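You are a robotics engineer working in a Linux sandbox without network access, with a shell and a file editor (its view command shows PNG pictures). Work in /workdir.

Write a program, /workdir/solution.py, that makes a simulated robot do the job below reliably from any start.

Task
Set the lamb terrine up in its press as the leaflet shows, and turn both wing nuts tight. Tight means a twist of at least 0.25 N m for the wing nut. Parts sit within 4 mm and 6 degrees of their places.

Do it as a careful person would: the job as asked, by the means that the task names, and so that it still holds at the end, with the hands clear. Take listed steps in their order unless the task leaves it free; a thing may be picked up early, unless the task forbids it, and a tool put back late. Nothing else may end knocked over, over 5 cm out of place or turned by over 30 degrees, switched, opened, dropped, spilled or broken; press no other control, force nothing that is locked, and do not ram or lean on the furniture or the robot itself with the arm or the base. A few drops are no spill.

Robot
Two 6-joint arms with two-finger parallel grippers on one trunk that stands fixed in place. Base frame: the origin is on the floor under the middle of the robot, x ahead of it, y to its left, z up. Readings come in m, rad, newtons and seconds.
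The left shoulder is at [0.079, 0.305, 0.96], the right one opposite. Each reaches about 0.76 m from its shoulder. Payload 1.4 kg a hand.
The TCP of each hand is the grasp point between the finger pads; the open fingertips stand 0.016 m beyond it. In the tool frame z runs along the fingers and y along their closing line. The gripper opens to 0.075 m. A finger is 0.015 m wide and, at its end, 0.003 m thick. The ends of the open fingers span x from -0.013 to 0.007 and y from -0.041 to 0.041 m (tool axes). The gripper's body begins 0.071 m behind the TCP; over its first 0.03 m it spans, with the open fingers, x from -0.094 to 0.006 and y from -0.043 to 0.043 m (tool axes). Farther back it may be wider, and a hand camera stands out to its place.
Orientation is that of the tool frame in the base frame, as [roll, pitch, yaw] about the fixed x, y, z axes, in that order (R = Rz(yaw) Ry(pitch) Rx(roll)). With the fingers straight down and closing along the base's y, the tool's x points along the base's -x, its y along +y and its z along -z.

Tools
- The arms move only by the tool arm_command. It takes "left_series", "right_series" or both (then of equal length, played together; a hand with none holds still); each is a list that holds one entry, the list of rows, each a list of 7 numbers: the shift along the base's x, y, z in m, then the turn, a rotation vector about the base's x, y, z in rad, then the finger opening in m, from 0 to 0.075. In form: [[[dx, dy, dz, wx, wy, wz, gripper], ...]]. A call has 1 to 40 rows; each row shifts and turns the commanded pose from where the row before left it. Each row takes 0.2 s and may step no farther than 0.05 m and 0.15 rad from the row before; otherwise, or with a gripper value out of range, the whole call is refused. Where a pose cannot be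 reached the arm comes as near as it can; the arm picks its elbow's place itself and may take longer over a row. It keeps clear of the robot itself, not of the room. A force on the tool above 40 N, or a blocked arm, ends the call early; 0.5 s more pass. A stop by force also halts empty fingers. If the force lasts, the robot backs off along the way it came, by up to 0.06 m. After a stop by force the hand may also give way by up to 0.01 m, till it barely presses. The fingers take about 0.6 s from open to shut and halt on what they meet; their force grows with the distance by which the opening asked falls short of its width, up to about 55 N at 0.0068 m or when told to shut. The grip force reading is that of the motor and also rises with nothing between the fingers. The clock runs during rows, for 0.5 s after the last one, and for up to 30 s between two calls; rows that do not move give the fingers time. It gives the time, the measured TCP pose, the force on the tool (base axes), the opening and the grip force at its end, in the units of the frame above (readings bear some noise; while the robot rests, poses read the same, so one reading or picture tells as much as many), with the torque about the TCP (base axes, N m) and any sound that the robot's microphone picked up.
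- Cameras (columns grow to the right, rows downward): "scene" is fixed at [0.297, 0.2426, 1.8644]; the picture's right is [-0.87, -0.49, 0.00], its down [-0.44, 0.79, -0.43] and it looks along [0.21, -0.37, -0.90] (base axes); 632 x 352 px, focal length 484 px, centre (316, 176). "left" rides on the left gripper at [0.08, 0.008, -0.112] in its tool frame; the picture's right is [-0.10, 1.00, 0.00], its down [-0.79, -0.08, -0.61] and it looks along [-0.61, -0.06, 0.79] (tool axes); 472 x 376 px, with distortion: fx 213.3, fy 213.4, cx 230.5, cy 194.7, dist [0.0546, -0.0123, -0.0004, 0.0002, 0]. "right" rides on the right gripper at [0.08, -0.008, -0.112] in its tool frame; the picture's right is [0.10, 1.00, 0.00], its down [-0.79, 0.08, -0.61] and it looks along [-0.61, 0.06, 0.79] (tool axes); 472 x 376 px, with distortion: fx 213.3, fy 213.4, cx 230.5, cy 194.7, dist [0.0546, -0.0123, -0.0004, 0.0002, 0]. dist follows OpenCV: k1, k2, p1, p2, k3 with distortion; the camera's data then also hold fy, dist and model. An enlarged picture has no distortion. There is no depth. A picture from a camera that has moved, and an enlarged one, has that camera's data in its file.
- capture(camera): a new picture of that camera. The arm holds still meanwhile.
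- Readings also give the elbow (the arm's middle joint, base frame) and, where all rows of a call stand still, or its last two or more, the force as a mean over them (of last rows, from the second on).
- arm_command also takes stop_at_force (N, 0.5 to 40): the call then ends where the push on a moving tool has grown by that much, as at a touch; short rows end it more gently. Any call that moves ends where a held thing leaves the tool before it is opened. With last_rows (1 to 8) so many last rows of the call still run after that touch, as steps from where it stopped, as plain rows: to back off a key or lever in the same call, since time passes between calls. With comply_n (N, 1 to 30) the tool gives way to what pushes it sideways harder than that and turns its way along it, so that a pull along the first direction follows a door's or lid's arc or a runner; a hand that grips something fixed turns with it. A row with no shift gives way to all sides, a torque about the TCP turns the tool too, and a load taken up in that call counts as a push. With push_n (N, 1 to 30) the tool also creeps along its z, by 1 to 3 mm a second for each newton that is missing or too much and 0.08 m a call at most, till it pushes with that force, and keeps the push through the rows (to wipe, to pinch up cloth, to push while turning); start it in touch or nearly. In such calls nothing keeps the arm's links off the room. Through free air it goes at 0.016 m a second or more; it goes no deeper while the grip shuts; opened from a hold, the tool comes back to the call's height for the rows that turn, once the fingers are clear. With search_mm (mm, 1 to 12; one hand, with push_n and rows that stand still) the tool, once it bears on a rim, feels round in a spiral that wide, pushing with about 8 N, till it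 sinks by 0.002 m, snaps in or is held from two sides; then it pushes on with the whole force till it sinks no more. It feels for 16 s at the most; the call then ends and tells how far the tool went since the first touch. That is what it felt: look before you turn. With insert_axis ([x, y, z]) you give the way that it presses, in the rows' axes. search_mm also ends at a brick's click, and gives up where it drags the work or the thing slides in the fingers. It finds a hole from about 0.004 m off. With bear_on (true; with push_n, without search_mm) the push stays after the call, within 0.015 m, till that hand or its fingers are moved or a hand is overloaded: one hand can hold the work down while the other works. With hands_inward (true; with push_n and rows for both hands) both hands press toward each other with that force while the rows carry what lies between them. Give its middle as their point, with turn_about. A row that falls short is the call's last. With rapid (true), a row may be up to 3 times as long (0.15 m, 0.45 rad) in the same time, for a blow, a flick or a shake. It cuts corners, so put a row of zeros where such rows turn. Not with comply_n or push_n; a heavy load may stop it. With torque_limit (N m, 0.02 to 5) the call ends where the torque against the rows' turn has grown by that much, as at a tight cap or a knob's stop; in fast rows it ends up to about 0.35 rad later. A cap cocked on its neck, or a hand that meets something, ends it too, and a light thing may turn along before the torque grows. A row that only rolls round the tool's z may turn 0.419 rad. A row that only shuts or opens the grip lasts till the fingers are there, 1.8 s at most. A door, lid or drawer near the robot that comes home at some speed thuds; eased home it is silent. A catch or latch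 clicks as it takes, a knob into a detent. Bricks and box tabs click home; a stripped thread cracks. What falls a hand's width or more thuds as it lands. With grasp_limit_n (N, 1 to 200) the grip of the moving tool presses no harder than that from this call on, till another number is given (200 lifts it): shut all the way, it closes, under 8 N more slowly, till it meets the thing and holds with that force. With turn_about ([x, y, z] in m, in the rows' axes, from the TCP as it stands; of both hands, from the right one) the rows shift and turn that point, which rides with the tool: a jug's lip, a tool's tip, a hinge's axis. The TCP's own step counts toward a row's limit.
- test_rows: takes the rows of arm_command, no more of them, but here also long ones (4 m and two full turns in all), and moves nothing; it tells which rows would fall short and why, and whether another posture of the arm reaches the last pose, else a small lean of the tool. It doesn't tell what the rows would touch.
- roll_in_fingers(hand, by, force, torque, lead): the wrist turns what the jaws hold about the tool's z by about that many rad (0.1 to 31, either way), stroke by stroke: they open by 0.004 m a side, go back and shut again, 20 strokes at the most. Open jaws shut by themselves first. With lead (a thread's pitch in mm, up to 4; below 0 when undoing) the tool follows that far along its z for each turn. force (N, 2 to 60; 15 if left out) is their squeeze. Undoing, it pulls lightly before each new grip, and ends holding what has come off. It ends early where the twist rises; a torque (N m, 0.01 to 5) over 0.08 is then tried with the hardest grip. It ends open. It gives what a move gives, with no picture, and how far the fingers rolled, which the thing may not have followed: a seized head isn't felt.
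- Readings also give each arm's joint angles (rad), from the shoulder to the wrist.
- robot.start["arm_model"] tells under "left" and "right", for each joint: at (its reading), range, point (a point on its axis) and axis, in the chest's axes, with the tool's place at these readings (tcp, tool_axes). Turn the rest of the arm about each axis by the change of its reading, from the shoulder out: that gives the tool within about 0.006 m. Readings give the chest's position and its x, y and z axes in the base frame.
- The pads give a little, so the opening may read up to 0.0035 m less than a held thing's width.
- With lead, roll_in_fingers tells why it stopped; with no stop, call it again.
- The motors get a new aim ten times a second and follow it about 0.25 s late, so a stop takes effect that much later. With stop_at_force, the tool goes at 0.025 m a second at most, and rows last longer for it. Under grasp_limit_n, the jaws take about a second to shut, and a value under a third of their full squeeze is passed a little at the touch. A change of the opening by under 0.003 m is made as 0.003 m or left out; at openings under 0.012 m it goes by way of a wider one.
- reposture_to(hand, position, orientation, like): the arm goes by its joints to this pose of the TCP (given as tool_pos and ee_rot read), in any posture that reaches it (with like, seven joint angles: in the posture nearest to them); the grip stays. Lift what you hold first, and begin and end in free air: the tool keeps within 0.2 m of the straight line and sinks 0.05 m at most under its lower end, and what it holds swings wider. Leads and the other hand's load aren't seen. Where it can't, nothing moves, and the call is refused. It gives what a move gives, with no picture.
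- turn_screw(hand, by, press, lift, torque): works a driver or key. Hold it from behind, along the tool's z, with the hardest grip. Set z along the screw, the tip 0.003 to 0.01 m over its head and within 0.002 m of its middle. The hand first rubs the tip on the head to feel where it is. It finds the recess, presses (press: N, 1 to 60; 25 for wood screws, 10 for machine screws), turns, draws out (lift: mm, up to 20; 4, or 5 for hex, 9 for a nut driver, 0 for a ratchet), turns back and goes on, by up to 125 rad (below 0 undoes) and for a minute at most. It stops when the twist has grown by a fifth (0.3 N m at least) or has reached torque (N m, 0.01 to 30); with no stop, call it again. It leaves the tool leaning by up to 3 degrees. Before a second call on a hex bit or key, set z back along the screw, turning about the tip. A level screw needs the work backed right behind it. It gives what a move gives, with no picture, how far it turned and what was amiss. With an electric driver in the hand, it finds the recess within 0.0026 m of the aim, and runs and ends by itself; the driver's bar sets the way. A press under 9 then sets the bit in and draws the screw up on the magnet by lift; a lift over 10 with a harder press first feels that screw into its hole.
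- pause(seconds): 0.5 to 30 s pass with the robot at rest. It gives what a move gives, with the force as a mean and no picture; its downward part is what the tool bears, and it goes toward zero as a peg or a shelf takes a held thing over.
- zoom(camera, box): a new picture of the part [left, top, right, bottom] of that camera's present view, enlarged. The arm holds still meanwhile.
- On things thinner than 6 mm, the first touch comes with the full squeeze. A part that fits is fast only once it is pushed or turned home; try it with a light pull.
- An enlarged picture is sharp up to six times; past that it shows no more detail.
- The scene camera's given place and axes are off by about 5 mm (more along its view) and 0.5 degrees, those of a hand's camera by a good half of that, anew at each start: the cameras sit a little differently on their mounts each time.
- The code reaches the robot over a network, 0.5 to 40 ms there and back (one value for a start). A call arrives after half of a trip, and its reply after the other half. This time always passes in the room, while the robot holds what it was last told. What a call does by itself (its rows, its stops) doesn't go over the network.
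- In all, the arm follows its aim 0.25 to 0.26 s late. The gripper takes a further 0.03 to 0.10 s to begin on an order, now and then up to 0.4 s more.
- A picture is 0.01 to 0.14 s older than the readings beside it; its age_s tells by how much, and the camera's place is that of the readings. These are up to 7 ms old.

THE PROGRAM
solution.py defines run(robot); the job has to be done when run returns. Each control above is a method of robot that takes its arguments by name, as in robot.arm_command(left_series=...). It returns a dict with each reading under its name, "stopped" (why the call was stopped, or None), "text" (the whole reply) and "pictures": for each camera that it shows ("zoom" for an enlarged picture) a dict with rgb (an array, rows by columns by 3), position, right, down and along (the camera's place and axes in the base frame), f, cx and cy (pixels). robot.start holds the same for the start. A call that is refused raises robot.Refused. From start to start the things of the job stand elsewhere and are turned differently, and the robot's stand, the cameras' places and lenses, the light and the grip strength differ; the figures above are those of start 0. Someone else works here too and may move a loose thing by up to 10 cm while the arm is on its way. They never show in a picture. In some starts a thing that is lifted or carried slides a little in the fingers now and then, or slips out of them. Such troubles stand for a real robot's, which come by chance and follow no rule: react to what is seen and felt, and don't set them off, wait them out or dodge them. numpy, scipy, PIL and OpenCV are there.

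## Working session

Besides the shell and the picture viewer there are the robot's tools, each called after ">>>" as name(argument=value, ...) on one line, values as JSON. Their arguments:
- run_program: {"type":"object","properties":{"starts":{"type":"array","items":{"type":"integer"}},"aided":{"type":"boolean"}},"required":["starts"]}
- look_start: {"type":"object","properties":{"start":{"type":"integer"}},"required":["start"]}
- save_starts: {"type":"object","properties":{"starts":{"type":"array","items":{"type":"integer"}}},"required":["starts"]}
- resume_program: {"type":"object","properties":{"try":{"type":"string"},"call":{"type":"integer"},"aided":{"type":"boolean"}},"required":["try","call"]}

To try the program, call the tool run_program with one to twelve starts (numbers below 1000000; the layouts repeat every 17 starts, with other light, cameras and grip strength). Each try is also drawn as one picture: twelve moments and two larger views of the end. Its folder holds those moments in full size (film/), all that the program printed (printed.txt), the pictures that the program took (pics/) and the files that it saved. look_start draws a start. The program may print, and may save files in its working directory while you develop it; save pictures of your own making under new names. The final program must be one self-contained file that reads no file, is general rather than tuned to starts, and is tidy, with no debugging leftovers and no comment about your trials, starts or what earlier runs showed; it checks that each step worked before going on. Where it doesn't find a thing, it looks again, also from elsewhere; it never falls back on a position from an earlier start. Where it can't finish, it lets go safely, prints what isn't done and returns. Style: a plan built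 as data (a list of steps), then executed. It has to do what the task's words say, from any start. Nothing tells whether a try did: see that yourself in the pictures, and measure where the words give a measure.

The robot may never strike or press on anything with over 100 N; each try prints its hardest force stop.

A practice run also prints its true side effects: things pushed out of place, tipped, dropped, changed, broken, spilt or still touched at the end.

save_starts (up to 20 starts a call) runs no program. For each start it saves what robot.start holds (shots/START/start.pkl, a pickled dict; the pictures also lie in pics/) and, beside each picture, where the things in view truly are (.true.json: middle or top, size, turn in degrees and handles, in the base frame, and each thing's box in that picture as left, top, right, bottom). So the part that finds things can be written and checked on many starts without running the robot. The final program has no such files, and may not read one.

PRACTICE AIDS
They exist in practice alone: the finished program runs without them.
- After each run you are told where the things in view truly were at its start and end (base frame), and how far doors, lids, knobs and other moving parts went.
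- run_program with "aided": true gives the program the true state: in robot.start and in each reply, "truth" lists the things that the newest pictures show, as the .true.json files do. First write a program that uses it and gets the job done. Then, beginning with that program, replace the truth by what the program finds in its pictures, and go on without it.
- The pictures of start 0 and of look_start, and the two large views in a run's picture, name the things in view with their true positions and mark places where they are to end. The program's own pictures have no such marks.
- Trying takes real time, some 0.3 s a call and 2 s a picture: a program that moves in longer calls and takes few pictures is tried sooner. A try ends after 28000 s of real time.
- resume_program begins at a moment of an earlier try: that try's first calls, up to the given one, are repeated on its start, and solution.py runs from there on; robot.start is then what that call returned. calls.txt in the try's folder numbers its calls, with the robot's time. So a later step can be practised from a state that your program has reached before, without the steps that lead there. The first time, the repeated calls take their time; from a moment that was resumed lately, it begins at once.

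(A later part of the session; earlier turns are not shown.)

```bash
cd /workdir/dev; cat f_belief.py g_find.py
```

```text
# ---------------------------------------------------------------- what the robot believes

class Belief:
    """One Gaussian estimate over the cameras' mounts, the arms' errors and the poses of all things.

    A member has a slot in the state. Its place(step) is its pose after a step of the state, its twists() the
    derivative of that pose, and its correct(step) takes the step for good."""

    def __init__(self):
        self.covariance = np.zeros((0, 0))
        self.members = []
        self.random = np.random.default_rng(0)

    def add(self, member, spread):
        member.belief, member.slot = self, slice(len(self.covariance), len(self.covariance) + len(spread))
        self.covariance = block_diag(self.covariance, np.diag(np.square(spread)))
        self.members.append(member)

    def rows(self, member, block):
        out = np.zeros((len(block), len(self.covariance)))
        out[:, member.slot] = block
        return out

    def correct(self, step):
        for member in self.members:
            member.correct(step)

    def loosen(self, columns):
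        """Adds noise; each column is one independent cause of it."""
        self.covariance += columns @ columns.T

    def redefine(self, member, rows):
        """The member's error becomes these rows times the state's error."""
        change = np.eye(len(self.covariance))
        change[member.slot] = rows
        self.covariance = change @ self.covariance @ change.T

    def tie(self, rows, misses, spread):
        """Takes in that the rows times the state's error are these misses, unless that is too unlikely."""
        weights = np.linalg.inv(rows @ self.covariance @ rows.T + np.diag(np.square(spread)))
        if misses @ weights @ misses < 20:
            gain = self.covariance @ rows.T @ weights
            self.covariance -= gain @ rows @ self.covariance
            self.correct(gain @ misses)

    def doubt(self, thing, eye):
        """The standard deviation of a thing's place as an eye sees it, in its worst direction."""
        rows = np.linalg.solve(twist_about(thing.centre()), thing.twists() - eye.twists())[:3]
        return np.sqrt(np.linalg.eigvalsh(rows @ self.covariance @ rows.T)[-1])

    def observe(self, view, eye, things, covers, wanted=()):
        """Fits the things to a view, leaving out those that it doesn't bear out. Returns each one's support."""
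        size = len(self.covariance)
        root = np.linalg.cholesky((self.covariance + self.covariance.T) / 2 + 1e-14 * np.eye(size))
        back = inverse(eye.place())
        things, supports = list(things), {}
        while things:
            # Each thing may also seem a little off in this view alone, as no model of a shape is exact.
            slack = [spread_of(0.15, 0.012 / thing.shape.size) for thing in things]
            twists = []
            for k, thing in enumerate(things):
                own = np.zeros((6, 6 * len(things)))
                own[:, 6 * k:6 * k + 6] = twist_about(thing.centre()) * slack[k]
                twists.append(twist_about(back[:3, 3], back[:3, :3]) @ np.c_[(thing.twists() - eye.twists()) @ root, own])

            def places(whitened):
                step, own_steps = root @ whitened[:size], whitened[size:].reshape(-1, 6) * slack
                camera = inverse(eye.place(step))
                return [camera @ nudged(t.place(step), own, t.centre(step)) for t, own in zip(things, own_steps)]

            whitened, information, contours = fit_edges(view, [t.shape for t in things], places, twists, covers, self.random)
            seen = {thing: thing.support(contour, place) for thing, contour, place in zip(things, contours, places(whitened))
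                    if len(contour.index) >= 8}
            supports.update(seen)
            doubtful = [thing for thing in seen if seen[thing] < SUPPORTED]
            if not doubtful:
                self.covariance = root @ np.linalg.inv(information)[:size, :size] @ root.T
                self.correct(root @ whitened[:size])
                break
            doubtful = [thing for thing in doubtful if thing not in wanted] or doubtful
            things = [thing for thing in seen if thing not in doubtful]
        return supports


SUPPORTED = 0.3


class Thing:
    """A thing of the job. Its pose is kept in the base frame, or in the tool frame of the hand that holds it."""

    def __init__(self, name, kind, belief):
        self.name, self.kind, self.shape = name, kind, kind.shape
        self.pose = self.hand = self.grasp = self.seat = None
        belief.add(self, np.zeros(6))

    def own_pose(self, step):
        return self.pose if step is None else nudged(self.pose, step[self.slot], apply(self.pose, self.shape.middle))

    def place(self, step=None):
        return self.hand.place(step) @ self.own_pose(step) if self.hand else self.own_pose(step)

    def centre(self, step=None):
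        return apply(self.place(step), self.shape.middle)

    def own_twists(self):
        return twist_about(self.centre(), self.hand.place()[:3, :3] if self.hand else np.eye(3))

    def twists(self):
        return self.belief.rows(self, self.own_twists()) + (self.hand.twists() if self.hand else 0)

    def correct(self, step):
        if self.pose is not None:
            self.pose = self.own_pose(step)

    def loosen(self, spread, about=None):
        """Allows for a chance move: a shift, and a turn about the thing's middle or another of its points."""
        lever = ORIGIN if about is None else self.pose[:3, :3] @ (about - self.shape.middle)
        self.belief.loosen(self.belief.rows(self, (twist_about(lever) * spread).T).T)

    def set(self, place, spread, eye=None):
        """Forgets where the thing was: it is at this place, as seen by this eye."""
        self.hand, self.pose = None, place
        self.belief.redefine(self, np.linalg.solve(self.own_twists(), eye.twists()) if eye else 0)
        self.loosen(spread)

    def grip(self, hand, grasp):
        """The fingers have shut on the thing, and brought it midway between them and square to their pads."""
        own = inverse(hand.place()) @ self.place()
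        pinch, closing = apply(own, grasp.point), own[:3, :3] @ grasp.tool[:3, 1]
        self.pose = nudged(own, np.r_[-pinch * Y_AXIS, turn_vector(align(closing, Y_AXIS))], pinch)
        self.hand, self.grasp, hand.held = hand, grasp, self
        self.belief.redefine(self, 0)
        self.loosen(spread_of((1.5, 0.3, 1.5), 4 if self.kind.small else (2, 3, 1)), grasp.point)

    def hold(self):
        """The grasp as it is now."""
        return Grasp(inverse(self.pose), self.grasp.point, self.grasp.width, self.grasp.opening, 0.0)

    def hand_over(self, hand):
        """From now on the thing moves with this hand, or with none."""
        place, twists = self.place(), self.twists()
        self.hand, self.pose = hand, inverse(hand.place()) @ place if hand else place
        self.belief.redefine(self, np.linalg.solve(self.own_twists(), twists - (hand.twists() if hand else 0)))

    def support(self, contour, place):
        return self.kind.support(contour, place)


class Fingers:
    """A hand's own fingers, as something for its camera to see."""

    def __init__(self, hand):
        self.shape, self.place, self.twists = gripper_shape(round(hand.gap / MM, 1), False), hand.place, hand.twists

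    def centre(self, step=None):
        return self.place(step)[:3, 3]

    def support(self, contour, place):
        return contour.support()


class Camera:
    """A camera that is fixed in the room or rides on a hand, some way off its reported pose."""

    def __init__(self, name, picture, belief, hand=None):
        self.name, self.hand = name, hand
        self.lens = picture
        self.pose = self.mount = inverse(hand.read) @ camera_pose(picture) if hand else camera_pose(picture)
        self.cast = np.zeros(2)
        belief.add(self, spread_of(2.5, 0.35) if hand else spread_of(7, 0.5))

    def place(self, step=None):
        own = self.pose if step is None else nudged(self.pose, step[self.slot])
        return self.hand.place(step) @ own if self.hand else own

    def twists(self):
        axes = self.hand.place()[:3, :3] if self.hand else np.eye(3)
        return self.belief.rows(self, twist_about(self.place()[:3, 3], axes)) + (self.hand.twists() if self.hand else 0)

    def correct(self, step):
        self.pose = nudged(self.pose, step[self.slot])

    def pixels(self, points):
        """Where the points lie in this camera's plain picture."""
        points = apply(inverse(self.place()), points)
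        flat = np.clip(points[:, :2] / np.maximum(points[:, 2:], 0.02), -1.5, 1.5)
        first, second = (0, 0) if self.lens.get("dist") is None else self.lens["dist"][:2]
        square = np.sum(flat ** 2, 1, keepdims=True)
        return flat * (1 + first * square + second * square ** 2) * self.lens["f"] + [self.lens["cx"], self.lens["cy"]]

    def box(self, points):
        """The box to enlarge so as to show these points."""
        size = np.array(self.lens["rgb"].shape[1::-1])
        pixels = np.clip(self.pixels(points), 0, size)
        half = size / 2 * np.clip(np.max(np.ptp(pixels, axis=0) / size), 1 / 6, 1)
        middle = np.clip((pixels.min(0) + pixels.max(0)) / 2, half, size - half)
        return [int(round(edge)) for edge in np.r_[middle - half, middle + half]]


# ---------------------------------------------------------------- finding things

def ground(solids, points):
    """The height of the table, or of what lies on it, at these points."""
    return np.max([np.full(len(points), TABLE)] + [shape.top(place, points) for shape, place in solids], axis=0)


def lowered(shape, place, solids):
    """The place moved up or down until the shape rests on the solids."""
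    points = apply(place, shape.skin)
    return shifted(place, UP * np.max(ground(solids, points) - points[:, 2]))


def steadiness(shape, place, solids):
    """How far the shape's middle lies inside the points on which it rests."""
    points = apply(place, shape.skin)
    feet = points[points[:, 2] - ground(solids, points) < 0.8 * MM, :2]
    if len(feet) < 3:
        return -1.0
    return cv2.pointPolygonTest(cv2.convexHull(np.float32(feet / MM)), apply(place, shape.middle)[:2] / MM, True) * MM


def lies(kind, rests, step, yaws=None):
    """The ways in which a thing may lie, each with its middle over the origin and its foot at height zero."""
    for rest in rests:
        upright = rest[2, 2] > 0.99
        period = 2 * np.pi / len(kind.symmetries[kind.symmetries[:, 2, 2] > 0]) if upright else 2 * np.pi
        for yaw in np.arange(0, period, step) if yaws is None else yaws:
            posture = turned(UP * yaw) @ rest
            middle, foot = apply(posture, kind.shape.middle), apply(posture, kind.shape.hull)[:, 2].min()
            yield shifted(posture, [-middle[0], -middle[1], -foot])


def guesses(kind, view, camera, area, solids, yaws, count):
    """The likeliest places of a thing in a view, from its colour and a coarse match of its edges."""
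    step = 0.003 if kind.small else 0.007
    (left, near), (right, far) = area
    spots = np.stack(np.meshgrid(np.arange(left, right, step), np.arange(near, far, step), 0.0), -1).reshape(-1, 3)
    spots[:, 2] = ground(solids, spots)
    back = inverse(camera)
    middle = apply(back, spots.mean(0))
    scale = min(1.0, 3.0 / step * np.linalg.norm(middle) / view.f)
    view = view.part(apply(back, np.r_[spots[::37], spots[::37] + UP * 0.07]), scale)
    seen = apply(back, spots).astype(np.float32)
    paint = kind.paint[:: max(1, len(kind.paint) // 6) | 1]
    found = []
    for posture in lies(kind, kind.rests, min(0.26, 0.02 / kind.shape.size), yaws):
        def pixels(points, index):
            return view.project(seen[index, None] + (apply(posture, points) @ back[:3, :3].T).astype(np.float32))

        index = np.flatnonzero(view.likeness(pixels(paint, slice(None)), kind.colour).mean(1) > 0.3)
        if not len(index):
            continue
        eye = apply(inverse(shifted(posture, np.median(spots[index], 0))), camera[:3, 3])
        samples, points, outline = kind.shape.edges(eye)
        keep = np.flatnonzero(~kind.shape.covers(points, eye, -0.0015))
        keep = keep[np.linspace(0, len(keep) - 1, 70).astype(int)]
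        at = pixels(points[keep], index)
        normals = (pixels(points[keep] + kind.shape.tangent[samples[keep]] * MM, index) - at)[..., ::-1] * [1, -1]
        weight = kind.shape.weight[samples[keep]] * np.where(outline[keep], 1.0, 0.6)
        score = view.edge_support(at, normals, 1) @ weight / weight.sum()
        score *= 0.3 + view.likeness(pixels(kind.paint, index), kind.colour).mean(1)
        for _ in range(count):
            best = score.argmax()
            found.append((score[best], shifted(posture, spots[index[best]])))
            score[np.linalg.norm(spots[index] - spots[index[best]], axis=1) < 0.25 * kind.shape.size] = 0
    found.sort(key=lambda guess: -guess[0])
    kept = []
    for score, place in found:
        if len(kept) < count and score > 0.55 * found[0][0] and all(apart(kind, place, other) > 1.6 * step for other in kept):
            kept.append(place)
    return kept


def apart(kind, a, b):
    """How far a thing's corners lie apart at two places, given its symmetry."""
    return np.linalg.norm(apply(a @ kind.symmetries, kind.shape.hull) - apply(b, kind.shape.hull), axis=2).mean(1).min()


def refine(kind, view, camera, place, spread, solids, random):
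    """The place drawn onto the view's edges, and its support there."""
    back, centre = inverse(camera), apply(place, kind.shape.middle)
    view = view.part(apply(back, centre + (apply(place, kind.shape.hull) - centre) * (1.2 + 0.03 / kind.shape.size)))
    twists = twist_about(apply(back, centre), back[:3, :3]) * spread
    covers = [(shape, back @ other, -0.001) for shape, other in solids if shape.high[2] > 0.027]
    step, _, (contour,) = fit_edges(view, [kind.shape], lambda z: [back @ nudged(place, z * spread, centre)], [twists],
                                    covers, random)
    place = nudged(place, step * spread, centre)
    return place, kind.support(contour, back @ place) - 0.004 * step @ step


def find(kind, view, camera, area, solids, taken, random, yaws=None):
    """The best place of a thing of this kind in the area, away from the places that are taken, and its support."""
    best = None, 0.0
    spread = spread_of((3, 3, 1.5), 12) if kind.small else spread_of((5, 5, 2), (2.5, 2.5, 3))
    for place in guesses(kind, view, camera, area, solids, yaws, (10 if kind.small else 5) * (1 + len(taken))):
        centre = apply(place, kind.shape.middle)
        if all(np.linalg.norm((centre - apply(other, kind.shape.middle))[:2]) > min(0.2, 0.33 * kind.shape.size)
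               for other in taken):
            best = max(best, refine(kind, view, camera, place, spread, solids, random), key=lambda fit: fit[1])
    return best
```

```bash
cd /workdir/dev; cat h_bench.py
```

```text
# ---------------------------------------------------------------- seeing and moving

class Trouble(Exception):
    """A step did not go as planned."""


WORK_AREA = (0.2, -0.47), (0.8, 0.42)
STOCK = ("mould board", "parts board", "base", "mould", "pan", "plate", "beam", "spring", "spring", "nut", "nut",
         "washer", "washer")
VIEWPOINTS = (0.27, 0.17, -0.3), (0.33, 0.36, -0.7), (0.33, 0.03, -0.3)
STAR = np.r_[np.eye(3), -np.eye(3)]
FOUND, SEEN = 0.6, 0.45

TABLE_TOP = blocks_shape(((0.15, -0.8, TABLE - 0.05), (1.1, 0.8, TABLE)))
PLATFORM = blocks_shape(((-0.2, -0.36, 0.5), (0.15, 0.36, 0.88)))
POSTS = blocks_shape(*[((x - 0.004, -0.004, 0.03), (x + 0.004, 0.004, POST_TOP)) for x in (POST, -POST)])
FITTINGS = add_fittings(Shape(1)).finish()
# Other people's things stand beside the boards and behind them; these blocks are in the boards' frames.
LEFT_OF_BOARDS = blocks_shape(((-0.14, 0.165, 0), (0.06, 0.5, 0.07)), ((0.06, 0.15, 0), (0.18, 0.5, 0.135)))
RIGHT_OF_BOARDS = blocks_shape(((-0.12, -0.45, 0), (0.2, -0.157, 0.036)), ((-0.1, -0.45, 0), (0.2, -0.2, 0.07)))
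BEHIND_BOARDS = blocks_shape(((0.33, -0.5, 0), (0.5, 0.8, 0.25)))


def area_round(point, half):
    return point[:2] - half, point[:2] + half


class Bench:
    """The robot at its table: its hands and cameras, the things of the job, and the ways to look and to move."""

    def __init__(self, robot):
        self.robot, self.belief = robot, Belief()
        self.hands = [Hand(name, robot.start, self.belief) for name in ("left", "right")]
        self.scene = Camera("scene", robot.start["pictures"]["scene"], self.belief)
        kinds = make_kinds()
        self.things = [Thing(name, kinds[name], self.belief) for name in STOCK]
        self.boards, self.base = self.things[:2], self.things[2]
        self.unchecked = list(self.hands)

    def named(self, name):
        return [thing for thing in self.things if thing.name == name]

    def known(self):
        return [thing for thing in self.things if thing.pose is not None]

    def seated(self):
        return [thing for thing in self.things if thing.seat]

    def solids(self, without=()):
        return [(thing.shape, thing.place()) for thing in self.known() if thing not in without and not thing.hand]

    def floors(self):
        """What loose things may lie on."""
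        return [(thing.shape, thing.place()) for thing in self.known()
                if thing in self.boards or thing is self.base or thing.seat and not thing.kind.small]

    def surroundings(self):
        zones = [(PLATFORM, np.eye(4))]
        for shape, board in zip((LEFT_OF_BOARDS, RIGHT_OF_BOARDS, BEHIND_BOARDS), self.boards + self.boards[1:]):
            if board.pose is not None:
                zones.append((shape, flat_pose(*board.pose[:2, 3], TABLE, 0)))
        return zones

    def obstacles(self, without=()):
        return self.solids(without) + self.surroundings() + [(TABLE_TOP, np.eye(4))]

    # ---- moving

    def send(self, series, **options):
        """Plays {hand: (postures, openings)}. Returns why the move was stopped, if it was."""
        aims = {hand: hand.aims(np.array(postures)) for hand, (postures, _) in series.items()}
        rows = {hand: hand.rows(aims[hand], openings) for hand, (_, openings) in series.items()}
        for first in range(0, max(map(len, rows.values())), 40):
            reply = self.robot.arm_command(
                **{hand.name + "_series": [rows[hand][first:first + 40].tolist()] for hand in series}, **options)
            if reply["stopped"]:
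                break
        for hand, (postures, _) in series.items():
            hand.note(reply, postures[:-4] if len(postures) > 9 and not reply["stopped"] else ())
            hand.aim, hand.opening = hand.angles if reply["stopped"] else aims[hand][-1], rows[hand][-1, 6]
        return reply["stopped"]

    def follow(self, ways, speed=0.03):
        """Moves {hand: postures} through these postures, with this mean step for a row and a gentle start and end."""
        paths = {hand: np.vstack([hand.told(), way]) for hand, way in ways.items()}
        lengths = 1e-6
        for hand, path in paths.items():
            tools = hand.chain.tool(path)
            steps = np.array([difference(b, a) for a, b in zip(tools, tools[1:])])
            lengths = np.maximum(lengths, np.max([np.linalg.norm(steps[:, :3], axis=1) / speed,
                                                  np.linalg.norm(steps[:, 3:], axis=1) / min(0.085, 5 * speed),
                                                  np.abs(np.diff(path, axis=0)).max(1) / 0.1], axis=0))
        marks = np.r_[0, np.cumsum(lengths)]
        times = np.linspace(0, 1, int(marks[-1]) + 2)[1:]
        times = np.r_[times - np.sin(2 * np.pi * times) / (4 * np.pi), 1] * marks[-1]
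        stopped = self.send({hand: (np.transpose([np.interp(times, marks, joint) for joint in path.T]), hand.opening)
                             for hand, path in paths.items()})
        if stopped:
            raise Trouble(f"a move was stopped: {stopped}")

    def slide(self, goals, speed=0.012):
        """Moves the hands in {hand: tool} straight to their goals."""
        count = max(len(line(hand.place(), tool, 0.01)) for hand, tool in goals.items())
        starts = {hand: hand.tool_at(hand.told()) for hand in goals}
        self.follow({hand: hand.exact(np.array([nudged(start, difference(goals[hand], start) * share)
                                                for share in np.arange(1, count + 1) / count]))
                     for hand, start in starts.items()}, speed)

    def settle(self, goals, tolerance=0.6 * MM, tries=4):
        """Trims the aims until the hands in {hand: tool} are at their goals."""
        for _ in range(tries):
            if all(np.linalg.norm(difference(tool, hand.place()) * [1, 1, 0.6, 0.06, 0.06, 0.06]) < tolerance
                   for hand, tool in goals.items()):
                break
            for hand, tool in goals.items():
                hand.trim = np.clip(hand.aim + 0.8 * (hand.exact(tool) - hand.angles) - hand.aims(hand.exact(tool))
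                                    + hand.trim, -0.07, 0.07)
            self.follow({hand: [hand.exact(tool)] for hand, tool in goals.items()}, 0.01)

    def bear(self, hands, load):
        """Lets hands that stand still bear this load (kg), or press down if it is below zero."""
        for hand in hands:
            hand.load = load
            hand.trim = np.zeros(6)
        self.follow({hand: [hand.angles] for hand in hands}, 0.008)

    def set_fingers(self, openings):
        self.send({hand: ([hand.told()] * 2, opening) for hand, opening in openings.items()})

    def room(self, hand, tools, obstacles, within):
        """How far the hand and what it holds stay from the obstacles at these poses."""
        gap = clearance(gripper_shape(round(max(hand.gap, hand.opening) / MM)), tools, obstacles, within)
        if hand.held:
            gap = np.minimum(gap, clearance(hand.held.shape, tools @ hand.held.pose, obstacles, within))
        return gap

    def travel(self, hand, tool, margin=0.025):
        """Moves the tool to a pose by the lowest way that keeps clear of everything."""
        other = self.other(hand)
        obstacles = self.obstacles() + [(gripper_shape(75), other.place()), (other.arm_shape(), np.eye(4))]
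        start, goal = hand.angles, hand.exact(tool)
        ends = hand.tool_at(np.array([start, goal]))
        end_room = self.room(hand, ends, obstacles, margin)
        best = None
        for rise_a, rise_b, pull in sorted(itertools.product((0, 0.03, 0.07, 0.12, 0.18), (0, 0.03, 0.07, 0.12, 0.18),
                                                             (0, 0.1)), key=sum):
            corners = [start, hand.raised(start, rise_a, pull), hand.raised(goal, rise_b, pull), goal]
            way = np.vstack([np.linspace(a, b, int(np.abs(b - a).max() / 0.035) + 2)[1:] for a, b in zip(corners, corners[1:])])
            tools = hand.tool_at(way)
            away = np.linalg.norm(tools[:, None, :3, 3] - ends[:, :3, 3], axis=2)
            wanted = np.minimum(margin, (end_room - 0.002 + 0.2 * away).min(1))
            lack = np.max(wanted - self.room(hand, tools, obstacles, margin))
            if best is None or lack < best[0] - 0.001:
                best = lack, way
            if lack <= 0:
                break
        if best[0] > 0.7 * margin:
            raise Trouble("there is no clear way for the hand")
        hand.trim = np.zeros(6)
        self.follow({hand: best[1]})

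    def other(self, hand):
        return self.hands[hand is self.hands[0]]

    def retire(self, hand):
        if np.linalg.norm(difference(hand.rest, hand.read)[:3]) > 0.08:
            self.travel(hand, hand.rest)

    # ---- looking

    def picture(self, camera, box=None):
        reply = self.robot.zoom(camera=camera.name, box=box) if box else self.robot.capture(camera=camera.name)
        picture = reply["pictures"]["zoom" if box else camera.name]
        if camera.hand:
            camera.hand.set_reading(camera_pose(picture) @ inverse(camera.mount))
        return picture

    def observe(self, view, camera, wanted=()):
        """Takes in what a view shows of all known things. Returns the support of those that should show."""
        back, shown = inverse(camera.place()), [thing for thing in wanted if thing not in self.things]
        for thing in self.known():
            points = apply(back @ thing.place(), thing.shape.skin)
            if view.inside(view.project(points[points[:, 2] > 0.02]), -10).any():
                shown.append(thing)
        covers = []
        for hand in self.hands:
            own = hand is camera.hand
            if not own or not any(isinstance(thing, Fingers) for thing in wanted):
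                covers.append((gripper_shape(round(hand.gap / MM), not own), back @ hand.place(), MM if own else 0.008))
            if not own:
                covers.append((hand.arm_shape(), back, 0.01))
        return self.belief.observe(view, camera, shown, covers, wanted)

    def enlarge(self, camera, points, margin):
        box = camera.box((points[:, None] + margin * STAR).reshape(-1, 3))
        return View(*pinhole(self.picture(camera, box)), camera.cast)

    def look(self, camera, thing, focus=None):
        """Enlarges the thing, or these points. Returns the thing's support."""
        points = apply(thing.place(), thing.shape.hull) if focus is None else focus
        view = self.enlarge(camera, points, 0.006 + 2.5 * self.belief.doubt(thing, camera))
        return self.observe(view, camera, [thing]).get(thing, 0.0)

    def panorama(self, camera, grid):
        """A sharp view of the work area, put together from enlarged pictures."""
        wide = self.picture(camera)
        camera.cast = View(*pinhole(wide)).white()
        cell = np.array(wide["rgb"].shape[1::-1]) // grid
        points = np.stack(np.meshgrid(*np.linspace(*WORK_AREA, 30).T, [TABLE, TABLE + 0.07]), -1).reshape(-1, 3)
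        cells = [corner for corner in np.unique(camera.pixels(points) // cell, axis=0) if 0 <= min(corner) <= max(corner) < grid]
        tiles = [self.picture(camera, [int(edge) for edge in np.r_[corner * cell, (corner + 1) * cell]]) for corner in cells]
        return View(*mosaic(wide, tiles, grid), camera.cast)

    def lay(self, thing):
        """Takes in that a loose thing rests on what is under it, and level if it can."""
        place, shape = thing.place(), thing.shape
        floors = [] if thing in self.boards else [floor for floor in self.floors() if floor[0] is not shape]
        axis = place[:3, 2] * np.sign(place[2, 2] + 1e-9)
        level = lowered(shape, nudged(place, np.r_[ORIGIN, turn_vector(align(axis, UP))], thing.centre()), floors)
        rows = self.belief.rows(thing, np.eye(6))
        if axis[2] > np.cos((20 if thing.kind.small else 8) * DEG) and steadiness(shape, level, floors) > 1.5 * MM:
            misses = np.r_[apply(level, shape.middle) - thing.centre(), difference(level, place)[3:]]
            self.belief.tie(rows[2:5], misses[2:5], spread_of(0.3, 0.02 / shape.size)[2:5])
        elif thing.kind.small:
            drops = [lowered(shape, shifted(place, 0.003 * way), floors)[2, 3] - place[2, 3] for way in STAR[[0, 1, 3, 4]]]
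            if np.ptp(drops) < 1.5 * MM or not min(drops) < 0 < max(drops):
                self.belief.tie(rows[2:3], np.array([min(drops, key=abs)]), [0.7 * MM])

    def seek(self, thing, view, camera, area, least=FOUND):
        """Searches a view for a thing. If it shows with at least this support, the thing is taken to be there."""
        board = thing in self.boards
        twins = [other.place() for other in (self.boards if board else self.named(thing.name))
                 if other is not thing and other.pose is not None]
        floors = [] if board else [floor for floor in self.floors() if floor[0] is not thing.shape]
        place, support = find(thing.kind, view, camera.place(), area, floors, twins, self.belief.random,
                              np.arange(-4, 5) * 0.05 if board else None)
        if support >= least:
            thing.set(place, spread_of(2, 8) if thing.kind.small else spread_of(2, 1.5), camera)
            # A camera tells little about distance: the thing may lie anywhere along its ray.
            self.belief.loosen(self.belief.rows(thing, np.eye(6))[:3].T @ unit(thing.centre() - camera.place()[:3, 3])[:, None] * 0.006)
            self.lay(thing)
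        return support >= least

    def seek_boards(self, view, camera):
        """The boards look alike; the mould board is the left one."""
        if all([board.pose is not None or self.seek(board, view, camera, WORK_AREA) for board in self.boards]):
            middles = [board.centre() for board in self.boards]
            if middles[0][1] < middles[1][1]:
                self.boards[0].pose = self.boards[1].pose = None
                for board, middle in zip(self.boards, middles[::-1]):
                    self.seek(board, view, camera, area_round(middle, 0.05), SEEN)

    def search(self, camera, grid):
        """Looks for the missing things, and for those that the picture doesn't bear out."""
        view = self.panorama(camera, grid)
        supports = self.observe(view, camera)
        if any(board.pose is None for board in self.boards):
            self.seek_boards(view, camera)
        for thing in self.things[2:]:
            support = supports.get(thing, 1.0)
            if thing.pose is None:
                self.seek(thing, view, camera, WORK_AREA)
            elif support < FOUND and not thing.hand and not thing.seat and not (thing is self.base and self.seated()):
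                if not self.seek(thing, view, camera, WORK_AREA, max(FOUND, support + 0.08)) and support < SUPPORTED:
                    thing.pose = None
        self.observe(view, camera)

    def calibrate(self, hand):
        """Finds how the hand's camera sits, from its own fingers and from the things that are known."""
        for opening in (0.03, WIDE_OPEN):
            self.set_fingers({hand: opening})
            fingers = Fingers(hand)
            self.look(hand.camera, fingers, apply(hand.place(), fingers.shape.point))

    def survey(self):
        """Looks over the table, from more and more places, until every thing is found."""
        for hand in self.hands:
            self.retire(hand)
        self.search(self.scene, 4)
        for (x, y, yaw), hand in itertools.product(VIEWPOINTS, self.hands):
            if len(self.known()) < len(self.things) or hand in self.unchecked:
                self.travel(hand, pose((x, hand.side * y, 1.0), turn(UP * hand.side * yaw) @ hand.chain.down))
                wide = View(*pinhole(self.picture(hand.camera)))
                self.observe(wide, hand.camera)
                if hand in self.unchecked:
                    hand.camera.cast = wide.white()
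                    self.calibrate(hand)
                    self.unchecked.remove(hand)
                self.search(hand.camera, 3)
                self.retire(hand)
        missing = [thing.name for thing in self.things if thing.pose is None]
        if missing:
            raise Trouble("not found: " + ", ".join(missing))
```

```bash
cd /workdir/dev; cat i_plan.py
```

```text
# ---------------------------------------------------------------- planning

# For each part: how high it sits above the foot of the base, and how far above that it meets its guides.
SEATS = {"pan": (0.025, 0.006), "mould": (0.027, 0.003), "plate": (0.073, 0.014), "beam": (0.109, 0.063),
         "spring": (0.125, 0.047), "washer": (0.155, 0.017), "nut": (0.158, 0.014)}
HOVER = 0.04
ELBOW_ROOM = 0.012
STILL = np.eye(4)
# A move is a pair of poses: the tool is moved by the first in the base frame and by the second in its own.
TAKING = [(STILL, STILL), (STILL, pose(-UP * HOVER)), (pose(UP * HOVER), STILL), (STILL, pose(-UP * HOVER / 2))]


class Station:
    """A place at which a thing is taken or put, with the price of doing so by each hand, variant and grasp."""

    def __init__(self, hands, kind, grasps, place, moves, obstacles, skews=(), rocks=(), symmetries=None):
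        self.hands, self.grasps, self.place, self.moves, self.obstacles = hands, grasps, place, moves, obstacles
        self.symmetries = kind.symmetries if symmetries is None else symmetries
        slacks = np.array([ORIGIN] + [axis * sign * angle * DEG for axis, angles in ((X_AXIS, skews), (Y_AXIS, rocks))
                                      for angle in angles for sign in (1, -1)])
        holds = np.array([grasp.tool for grasp in grasps])
        pivots = pose(np.array([grasp.pinch for grasp in grasps]))
        holds = holds @ pivots @ pose(ORIGIN, Rotation.from_rotvec(slacks).as_matrix())[:, None] @ inverse(pivots)
        self.tools = (place @ self.symmetries[:, None, None] @ holds).reshape(-1, len(grasps), 4, 4)
        hull = gripper_shape(round(grasps[0].opening / MM)).hull
        above = (self.tools[..., 2, :3] @ hull.T).min(-1) + self.tools[..., 2, 3] > TABLE + MM
        slack_prices = np.tile(np.linalg.norm(slacks * [4, 2.5, 0], axis=1), len(self.symmetries))[:, None]
        self.prices = np.array([slack_prices + self.reach_prices(hand, above) for hand in hands])
        self.checked = np.zeros(len(grasps), bool)

    def reach_prices(self, hand, usable):
        distances = np.linalg.norm((self.tools[..., :3, 3] - hand.chain.foot)[..., :2], axis=-1)
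        margins = np.where(usable & (distances < 0.8), np.inf, 0)
        for outer, inner in self.moves:
            open_ = margins > 0.04
            margins[open_] = np.minimum(margins[open_], hand.postures(outer @ self.tools[open_] @ inner)[1])
        return np.where(margins > 0.04, 0.7 * np.exp(-(np.maximum(margins, 0) - 0.04) / 0.06) + distances, np.inf)

    def check(self, grasp):
        """Adds the price of coming near to other things with this grasp."""
        variants = np.flatnonzero(np.isfinite(self.prices[:, :, grasp]).any(0))
        tools = np.concatenate([outer @ self.tools[variants, grasp] @ inner for outer, inner in self.moves])
        gripper = round(self.grasps[grasp].opening / MM)
        tips, body = (clearance(shape, tools, self.obstacles, 0.015).reshape(len(self.moves), -1).min(0)
                      for shape in (gripper_shape(gripper, False), gripper_shape()))
        price = 0.6 * np.maximum(0, 1 - tips / 0.006) ** 2 + (1 - body / 0.015) ** 2
        self.prices[:, variants, grasp] += np.where((tips > MM) & (body > 2 * MM), price, np.inf)
        self.checked[grasp] = True

    def table(self):
        """The price for each hand and grasp."""
        return self.prices.min(1)

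    def best(self):
        """The cheapest hand and grasp, by their numbers, or None."""
        while True:
            table = self.table() + [grasp.cost for grasp in self.grasps]
            hand, grasp = np.unravel_index(table.argmin(), table.shape)
            if not np.isfinite(table[hand, grasp]):
                return None
            if self.checked[grasp]:
                return hand, grasp
            self.check(grasp)

    def choice(self, hand, grasp):
        """The best tool pose for this hand and grasp, and the symmetry of the thing that goes with it."""
        variant = self.prices[hand, :, grasp].argmin()
        return self.tools[variant, grasp], self.symmetries[variant * len(self.symmetries) // len(self.tools)]


def seat_place(base, name, side=0):
    return base @ pose((side * POST, 0, SEATS[name][0]))


def seat_station(hands, thing, grasps, place, obstacles):
    """Where a part goes down into its seat; a nut also has to be turned by half a turn at a time."""
    up = place[:3, 2]
    moves = [(pose(up * rise), STILL) for rise in np.linspace(SEATS[thing.name][1] + 0.015, 0, 4)]
    symmetries = thing.kind.symmetries
    if thing.name == "nut":
        symmetries = np.array([turned(UP * yaw) for yaw in np.arange(0, 360, 10) * DEG])
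        moves += [(pose(up * rise) @ turned(-up * angle * DEG, place[:3, 3]), STILL)
                  for angle in (185, 90, 45, 135) for rise in (0.017, 0)]
    return Station(hands, thing.kind, grasps, place, moves, obstacles, symmetries=symmetries)


def press_before(bench, site, name):
    """The base at a site, with the parts that come before the named one."""
    earlier = list(SEATS)[:list(SEATS).index(name)]
    return [(bench.base.shape, site)] + [(bench.named(part)[0].shape, seat_place(site, part, side)) for part in earlier
                                         for side in ((1, -1) if len(bench.named(part)) > 1 else (0,))]


def reach(bench, points):
    """How far the points lie from the nearer arm."""
    return np.min([np.linalg.norm((points - hand.chain.foot)[..., :2], axis=-1) for hand in bench.hands], axis=0)


def spots(bench, thing, reserved, movable=()):
    """Places on the boards and behind them at which the thing may be set down.

    Each comes with its price and with those of the movable things that would have to leave it first."""
    kind, boards = thing.kind, bench.floors()[:2]
    middle = (bench.boards[0].centre() + bench.boards[1].centre()) / 2
    grid = np.meshgrid(np.arange(-0.09, 0.1 if kind.small else 0.26, 0.0125), np.arange(-0.3, 0.3, 0.0125), 0.0)
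    tops = np.stack(grid, -1).reshape(-1, 3) + middle
    tops[:, 2] = ground(boards, tops)
    fixed = reserved + bench.solids([thing, *bench.boards, *movable]) + [(FITTINGS, boards[1][1])] + bench.surroundings()
    rests = kind.rests if thing.name == "nut" else kind.rests[:1]
    found = []
    for lie in lies(kind, rests, (30 if kind.small else 22.5) * DEG):
        places = shifted(lie, tops)
        feet = apply(places, kind.shape.middle + (kind.shape.hull - kind.shape.middle) * (1.3 if kind.small else 0.4))
        on_board = (ground(boards, feet.reshape(-1, 3)).reshape(len(places), -1) > TABLE + BOARD / 2).all(1)
        places = places[on_board | (tops[:, 0] > middle[0]) & (clearance(kind.shape, places, boards) > 0.01)]
        for other in fixed:
            places = places[clearance(kind.shape, places, [other], ELBOW_ROOM) >= ELBOW_ROOM]
        gaps = np.array([clearance(kind.shape, places, others, 0.03) for others in
                         [fixed] + [[(other.shape, other.place())] for other in movable]])
        blocked = gaps < ELBOW_ROOM
        prices = 0.5 * (1 - np.where(blocked, 0.03, gaps).min(0) / 0.03) + 2.5 * blocked.sum(0)
        prices += 4 * np.maximum(0, reach(bench, places[:, :3, 3]) - 0.47)
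        for _ in range(10):
            if np.isfinite(prices).any():
                best = prices.argmin()
                found.append((prices[best], places[best], list(itertools.compress(movable, blocked[1:, best]))))
                prices[np.linalg.norm(places[:, :2, 3] - places[best, :2, 3], axis=1) < 0.04] = np.inf
    beam = bench.named("beam")[0]
    if kind.small and beam.seat:
        top = flat_pose(*beam.centre() + UP * 0.008, yaw_of(beam.place()))
        found += [(0.2, top @ pose(X_AXIS * x) @ lie, []) for x in (-0.05, 0, 0.05) for lie in lies(kind, rests[:1], 30 * DEG)]
    return sorted(found, key=lambda spot: spot[0])


def station_at(bench, thing, place, obstacles, putting=False):
    """A station at which the thing lies loose."""
    kind = thing.kind
    return Station(bench.hands, kind, kind.grasps, place, TAKING, obstacles, kind.skews,
                   kind.rocks if putting and place[2, 2] > 0.9 else ())


def cheapest(start, goal, stops=()):
    """The cheapest way from one station to another, with up to two of the stops (put, take, price) on the way.

    Returns its price and its visits, each a station with the numbers of the hand and the grasp."""
    costs = np.array([grasp.cost for grasp in start.grasps])
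    while True:
        tables = [goal.table() + costs]
        if stops:
            puts, takes = (np.array([stop[k].table() for stop in stops]) for k in (0, 1))
            puts += np.array([stop[2] for stop in stops])[:, None, None] + 1.0 + costs
            onward = []
            for _ in range(2):
                onward.append((takes + tables[-1]).reshape(len(stops), -1))
                tables.append((puts + onward[-1].min(1)[:, None, None]).min(0))
        totals = (start.table() + np.array(tables)).reshape(len(tables), -1)
        count, hold = np.unravel_index(totals.argmin(), totals.shape)
        if not np.isfinite(totals[count, hold]):
            return np.inf, None
        visits = [(start, divmod(hold, len(costs)))]
        for level in range(count - 1, -1, -1):
            stop = (puts[(slice(None), *visits[-1][1])] + onward[level].min(1)).argmin()
            visits += [(stops[stop][0], visits[-1][1]), (stops[stop][1], divmod(onward[level][stop].argmin(), len(costs)))]
        visits.append((goal, visits[-1][1]))
        unchecked = [(station, grasp) for station, (_, grasp) in visits if not station.checked[grasp]]
        if not unchecked:
            return totals[count, hold], visits
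        for station, grasp in unchecked:
            station.check(grasp)


def route(bench, thing, goal):
    """The first leg of the cheapest way to bring a thing to a station.

    Returns the hand, the grasp, its tool pose and symmetry, and the station to go to."""
    obstacles = bench.obstacles([thing])
    start = station_at(bench, thing, thing.place(), obstacles)
    price, visits = cheapest(start, goal)
    if price > 3.5 and start.best():
        price, visits = cheapest(start, goal, [
            (station_at(bench, thing, place, obstacles, True), station_at(bench, thing, place, obstacles), crowding)
            for crowding, place, _ in spots(bench, thing, [])])
    if visits is None:
        raise Trouble(f"there is no way to bring the {thing.name} to its place")
    hand, grasp = visits[0][1]
    return bench.hands[hand], thing.kind.grasps[grasp], *start.choice(hand, grasp), visits[1][0]


def fetch_price(bench, site, thing, place, without=()):
    """The price of fetching a part from this place when its turn has come."""
    order = list(SEATS)
    gone = [other for other in bench.things[3:] if order.index(other.name) < order.index(thing.name)]
    press = press_before(bench, site, thing.name)
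    start = station_at(bench, thing, place, bench.obstacles([thing, bench.base, *gone, *without]) + press)
    goal = start if thing.kind.small else seat_station(bench.hands, thing, thing.kind.grasps,
                                                       seat_place(site, thing.name), press)
    return cheapest(start, goal)[0]


def plan_parking(bench, site, movers, room, waiting=()):
    """Moves the movers out of the room, in thought, and whatever lies where they are to go. Returns the moves or None."""
    if not movers:
        return []
    thing, poses = movers[0], [other.pose for other in bench.things]
    movable = [other for other in bench.things[3:] if not (other is thing or other in waiting or other.seat)]
    starts = functools.cache(lambda *gone: station_at(bench, thing, thing.place(), bench.obstacles([thing, *gone])))
    if not starts().best():
        return None
    queue = [(price - 2.3 * sum(other in movers for other in blockers), False, place, blockers)
             for price, place, blockers in spots(bench, thing, room, movable if len(waiting) < 3 else ())]
    tries = 0
    while queue and tries < (2 if waiting else 4):
        price, weighed, place, blockers = queue.pop(np.argmin([entry[0] for entry in queue]))
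        if not weighed:
            there = cheapest(starts(*blockers), station_at(bench, thing, place, bench.obstacles([thing, *blockers]), True))[0]
            back = fetch_price(bench, site, thing, place, movers + blockers) if np.isfinite(there) else np.inf
            if np.isfinite(back):
                queue.append((price + there + back - 4, True, place, blockers))
            continue
        tries += 1
        first = plan_parking(bench, site, blockers, room + [(thing.shape, place)], [*waiting, thing])
        if first is not None:
            thing.pose, done = place, [other for other, _ in first]
            rest = plan_parking(bench, site, [other for other in movers[1:] if other not in done], room,
                                [*waiting, thing, *done])
            if rest is not None:
                return first + [(thing, place)] + rest
        for other, old in zip(bench.things, poses):
            other.pose = old
    return None


def plan_carry(bench, site, without=()):
    """The poses through which both hands carry the base to a site, and each hand's tool pose in the base's frame."""
    base, start = bench.base, bench.base.place()
    obstacles = bench.obstacles([base, *without])
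    site = min(site @ base.kind.symmetries, key=lambda place: np.linalg.norm(difference(place, start)))
    for lift in np.arange(0.05, 0.125, 0.005):
        top_a, top_b = (flat_pose(*place[:2, 3], TABLE + lift, yaw_of(place)) for place in (start, site))
        across = line(top_a, top_b, 0.03)
        if clearance(base.shape, lifted(across, -0.024), obstacles).min() > 0.008:
            break
    else:
        return None
    path = np.array([start, top_a, *across, site])
    moves = [(place @ inverse(start), inner) for place in (start, site) for inner in (STILL, pose(-UP * HOVER))]
    moves += [(place @ inverse(start), STILL) for place in path[1:-1]]
    holds = {}
    for hand in bench.hands:
        symmetry = base.kind.symmetries[[int(hand.side * start[1, 0] < 0)]]
        station = Station([hand], base.kind, base.kind.grasps, start, moves, obstacles, symmetries=symmetry)
        best = station.best()
        if best is None:
            return None
        holds[hand] = inverse(start) @ station.choice(*best)[0]
    return path, holds


def footing(bench, places):
    """For places of the base, how far each foot and each post stands inside the edge of a board."""
    points = apply(places, np.r_[FEET, [(POST, 0, 0), (-POST, 0, 0)]])
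    return np.max([(board.shape.high - np.abs(apply(inverse(board.place()), points)))[..., :2].min(-1)
                   for board in bench.boards], axis=0)


def within_reach(bench, site):
    """Whether every part can be put into the press at this site."""
    return all(seat_station(bench.hands, thing, thing.kind.grasps, seat_place(site, thing.name, side),
                            press_before(bench, site, thing.name)).best() for thing, side in turns(bench))


def choose_site(bench):
    """A place on the boards at which the press can be built, and the things that have to leave first, with their spots."""
    base, boards = bench.base, bench.floors()[:2]
    middle, heading = (bench.boards[0].centre() + bench.boards[1].centre()) / 2, wrap(yaw_of(boards[0][1]), np.pi)
    places = np.array([flat_pose(middle[0] + x, middle[1] + y, TABLE + BOARD, heading + (90 + yaw) * DEG) for x, y, yaw in
                       itertools.product(np.arange(-0.1, 0.08, 0.005), np.arange(-0.18, 0.2, 0.008), (0, -4, 4))])

    def reaches():
        return reach(bench, apply(places, [(x, 0, 0) for x in (POST, -POST, 0)]))

    feet = footing(bench, places)
    places = places[(feet[:, 2:].min(1) > 0.012) & (reaches().max(1) < 0.48)
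                    & (footing(bench, shifted(places, -0.016 * X_AXIS))[:, 4:].min(1) > 0.012)]
    places = places[clearance(base.shape, places, [(FITTINGS, boards[1][1])] + bench.surroundings()) > 0.01]
    loose = [thing for thing in bench.things[3:] if not thing.seat]
    gaps = np.array([clearance(base.shape, places, [(thing.shape, thing.place())], 0.03) for thing in loose])
    prices = np.array([0.7 if thing.kind.small else 1.0 for thing in loose]) @ np.where(gaps < 0.8 * ELBOW_ROOM, 1, 0.5 - gaps / 0.06)
    # With its front feet off the board the base still stands, but it leans; with only one of them off it rocks.
    feet = footing(bench, places)
    prices += np.select([feet[:, :2].min(1) > 0.012, feet[:, :2].max(1) < -0.01], [0, 1.5], 2.5) + 25 * np.ptp(feet[:, :2], axis=1)
    prices += 15 * np.maximum(0, reaches() - 0.42).sum(1) + 50 * np.maximum(0, 0.022 - feet.min(1).clip(0.012))
    for _ in range(25):
        if not np.isfinite(prices).any():
            break
        site, blocking = places[prices.argmin()], gaps[:, prices.argmin()] < 0.8 * ELBOW_ROOM
        prices[np.linalg.norm(apply(places, base.shape.hull) - apply(site, base.shape.hull), axis=2).max(1) < 0.014] = np.inf
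        movers = list(itertools.compress(loose, blocking))
        carry = plan_carry(bench, site, movers)
        if carry and within_reach(bench, shifted(site, 0.006 * X_AXIS)):
            movers += [thing for thing in loose if thing not in movers and thing.kind.small
                       and np.isinf(fetch_price(bench, site, thing, thing.place(), movers))]
            path, holds = carry
            room = [(base.shape, site)] + [(gripper_shape(45), path[k] @ hold) for k in (0, -1) for hold in holds.values()]
            starts = {thing: station_at(bench, thing, thing.place(), bench.obstacles(movers)) for thing in movers}
            if not all(start.best() for start in starts.values()):
                continue
            lanes = [(gripper_shape(30), start.choice(*start.best())[0]) for thing, start in starts.items()
                     if thing.kind.small and np.isinf(fetch_price(bench, site, thing, thing.place(), movers))
                     and clearance(base.shape, site[None], [(thing.shape, thing.place())])[0] > 0]
            poses = [thing.pose for thing in loose]
            moves = plan_parking(bench, site, movers, room + lanes)
            carry = moves is not None and plan_carry(bench, site)
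            for thing, old in zip(loose, poses):
                thing.pose = old
            if carry:
                return site, moves
    raise Trouble("there is no site for the base within reach")


def turns(bench):
    """Each part with the side of the base that it goes to."""
    return [(thing, side) for name in SEATS for thing, side in zip(bench.named(name), (1, -1) if name in STOCK[7:] else (0,))]
```

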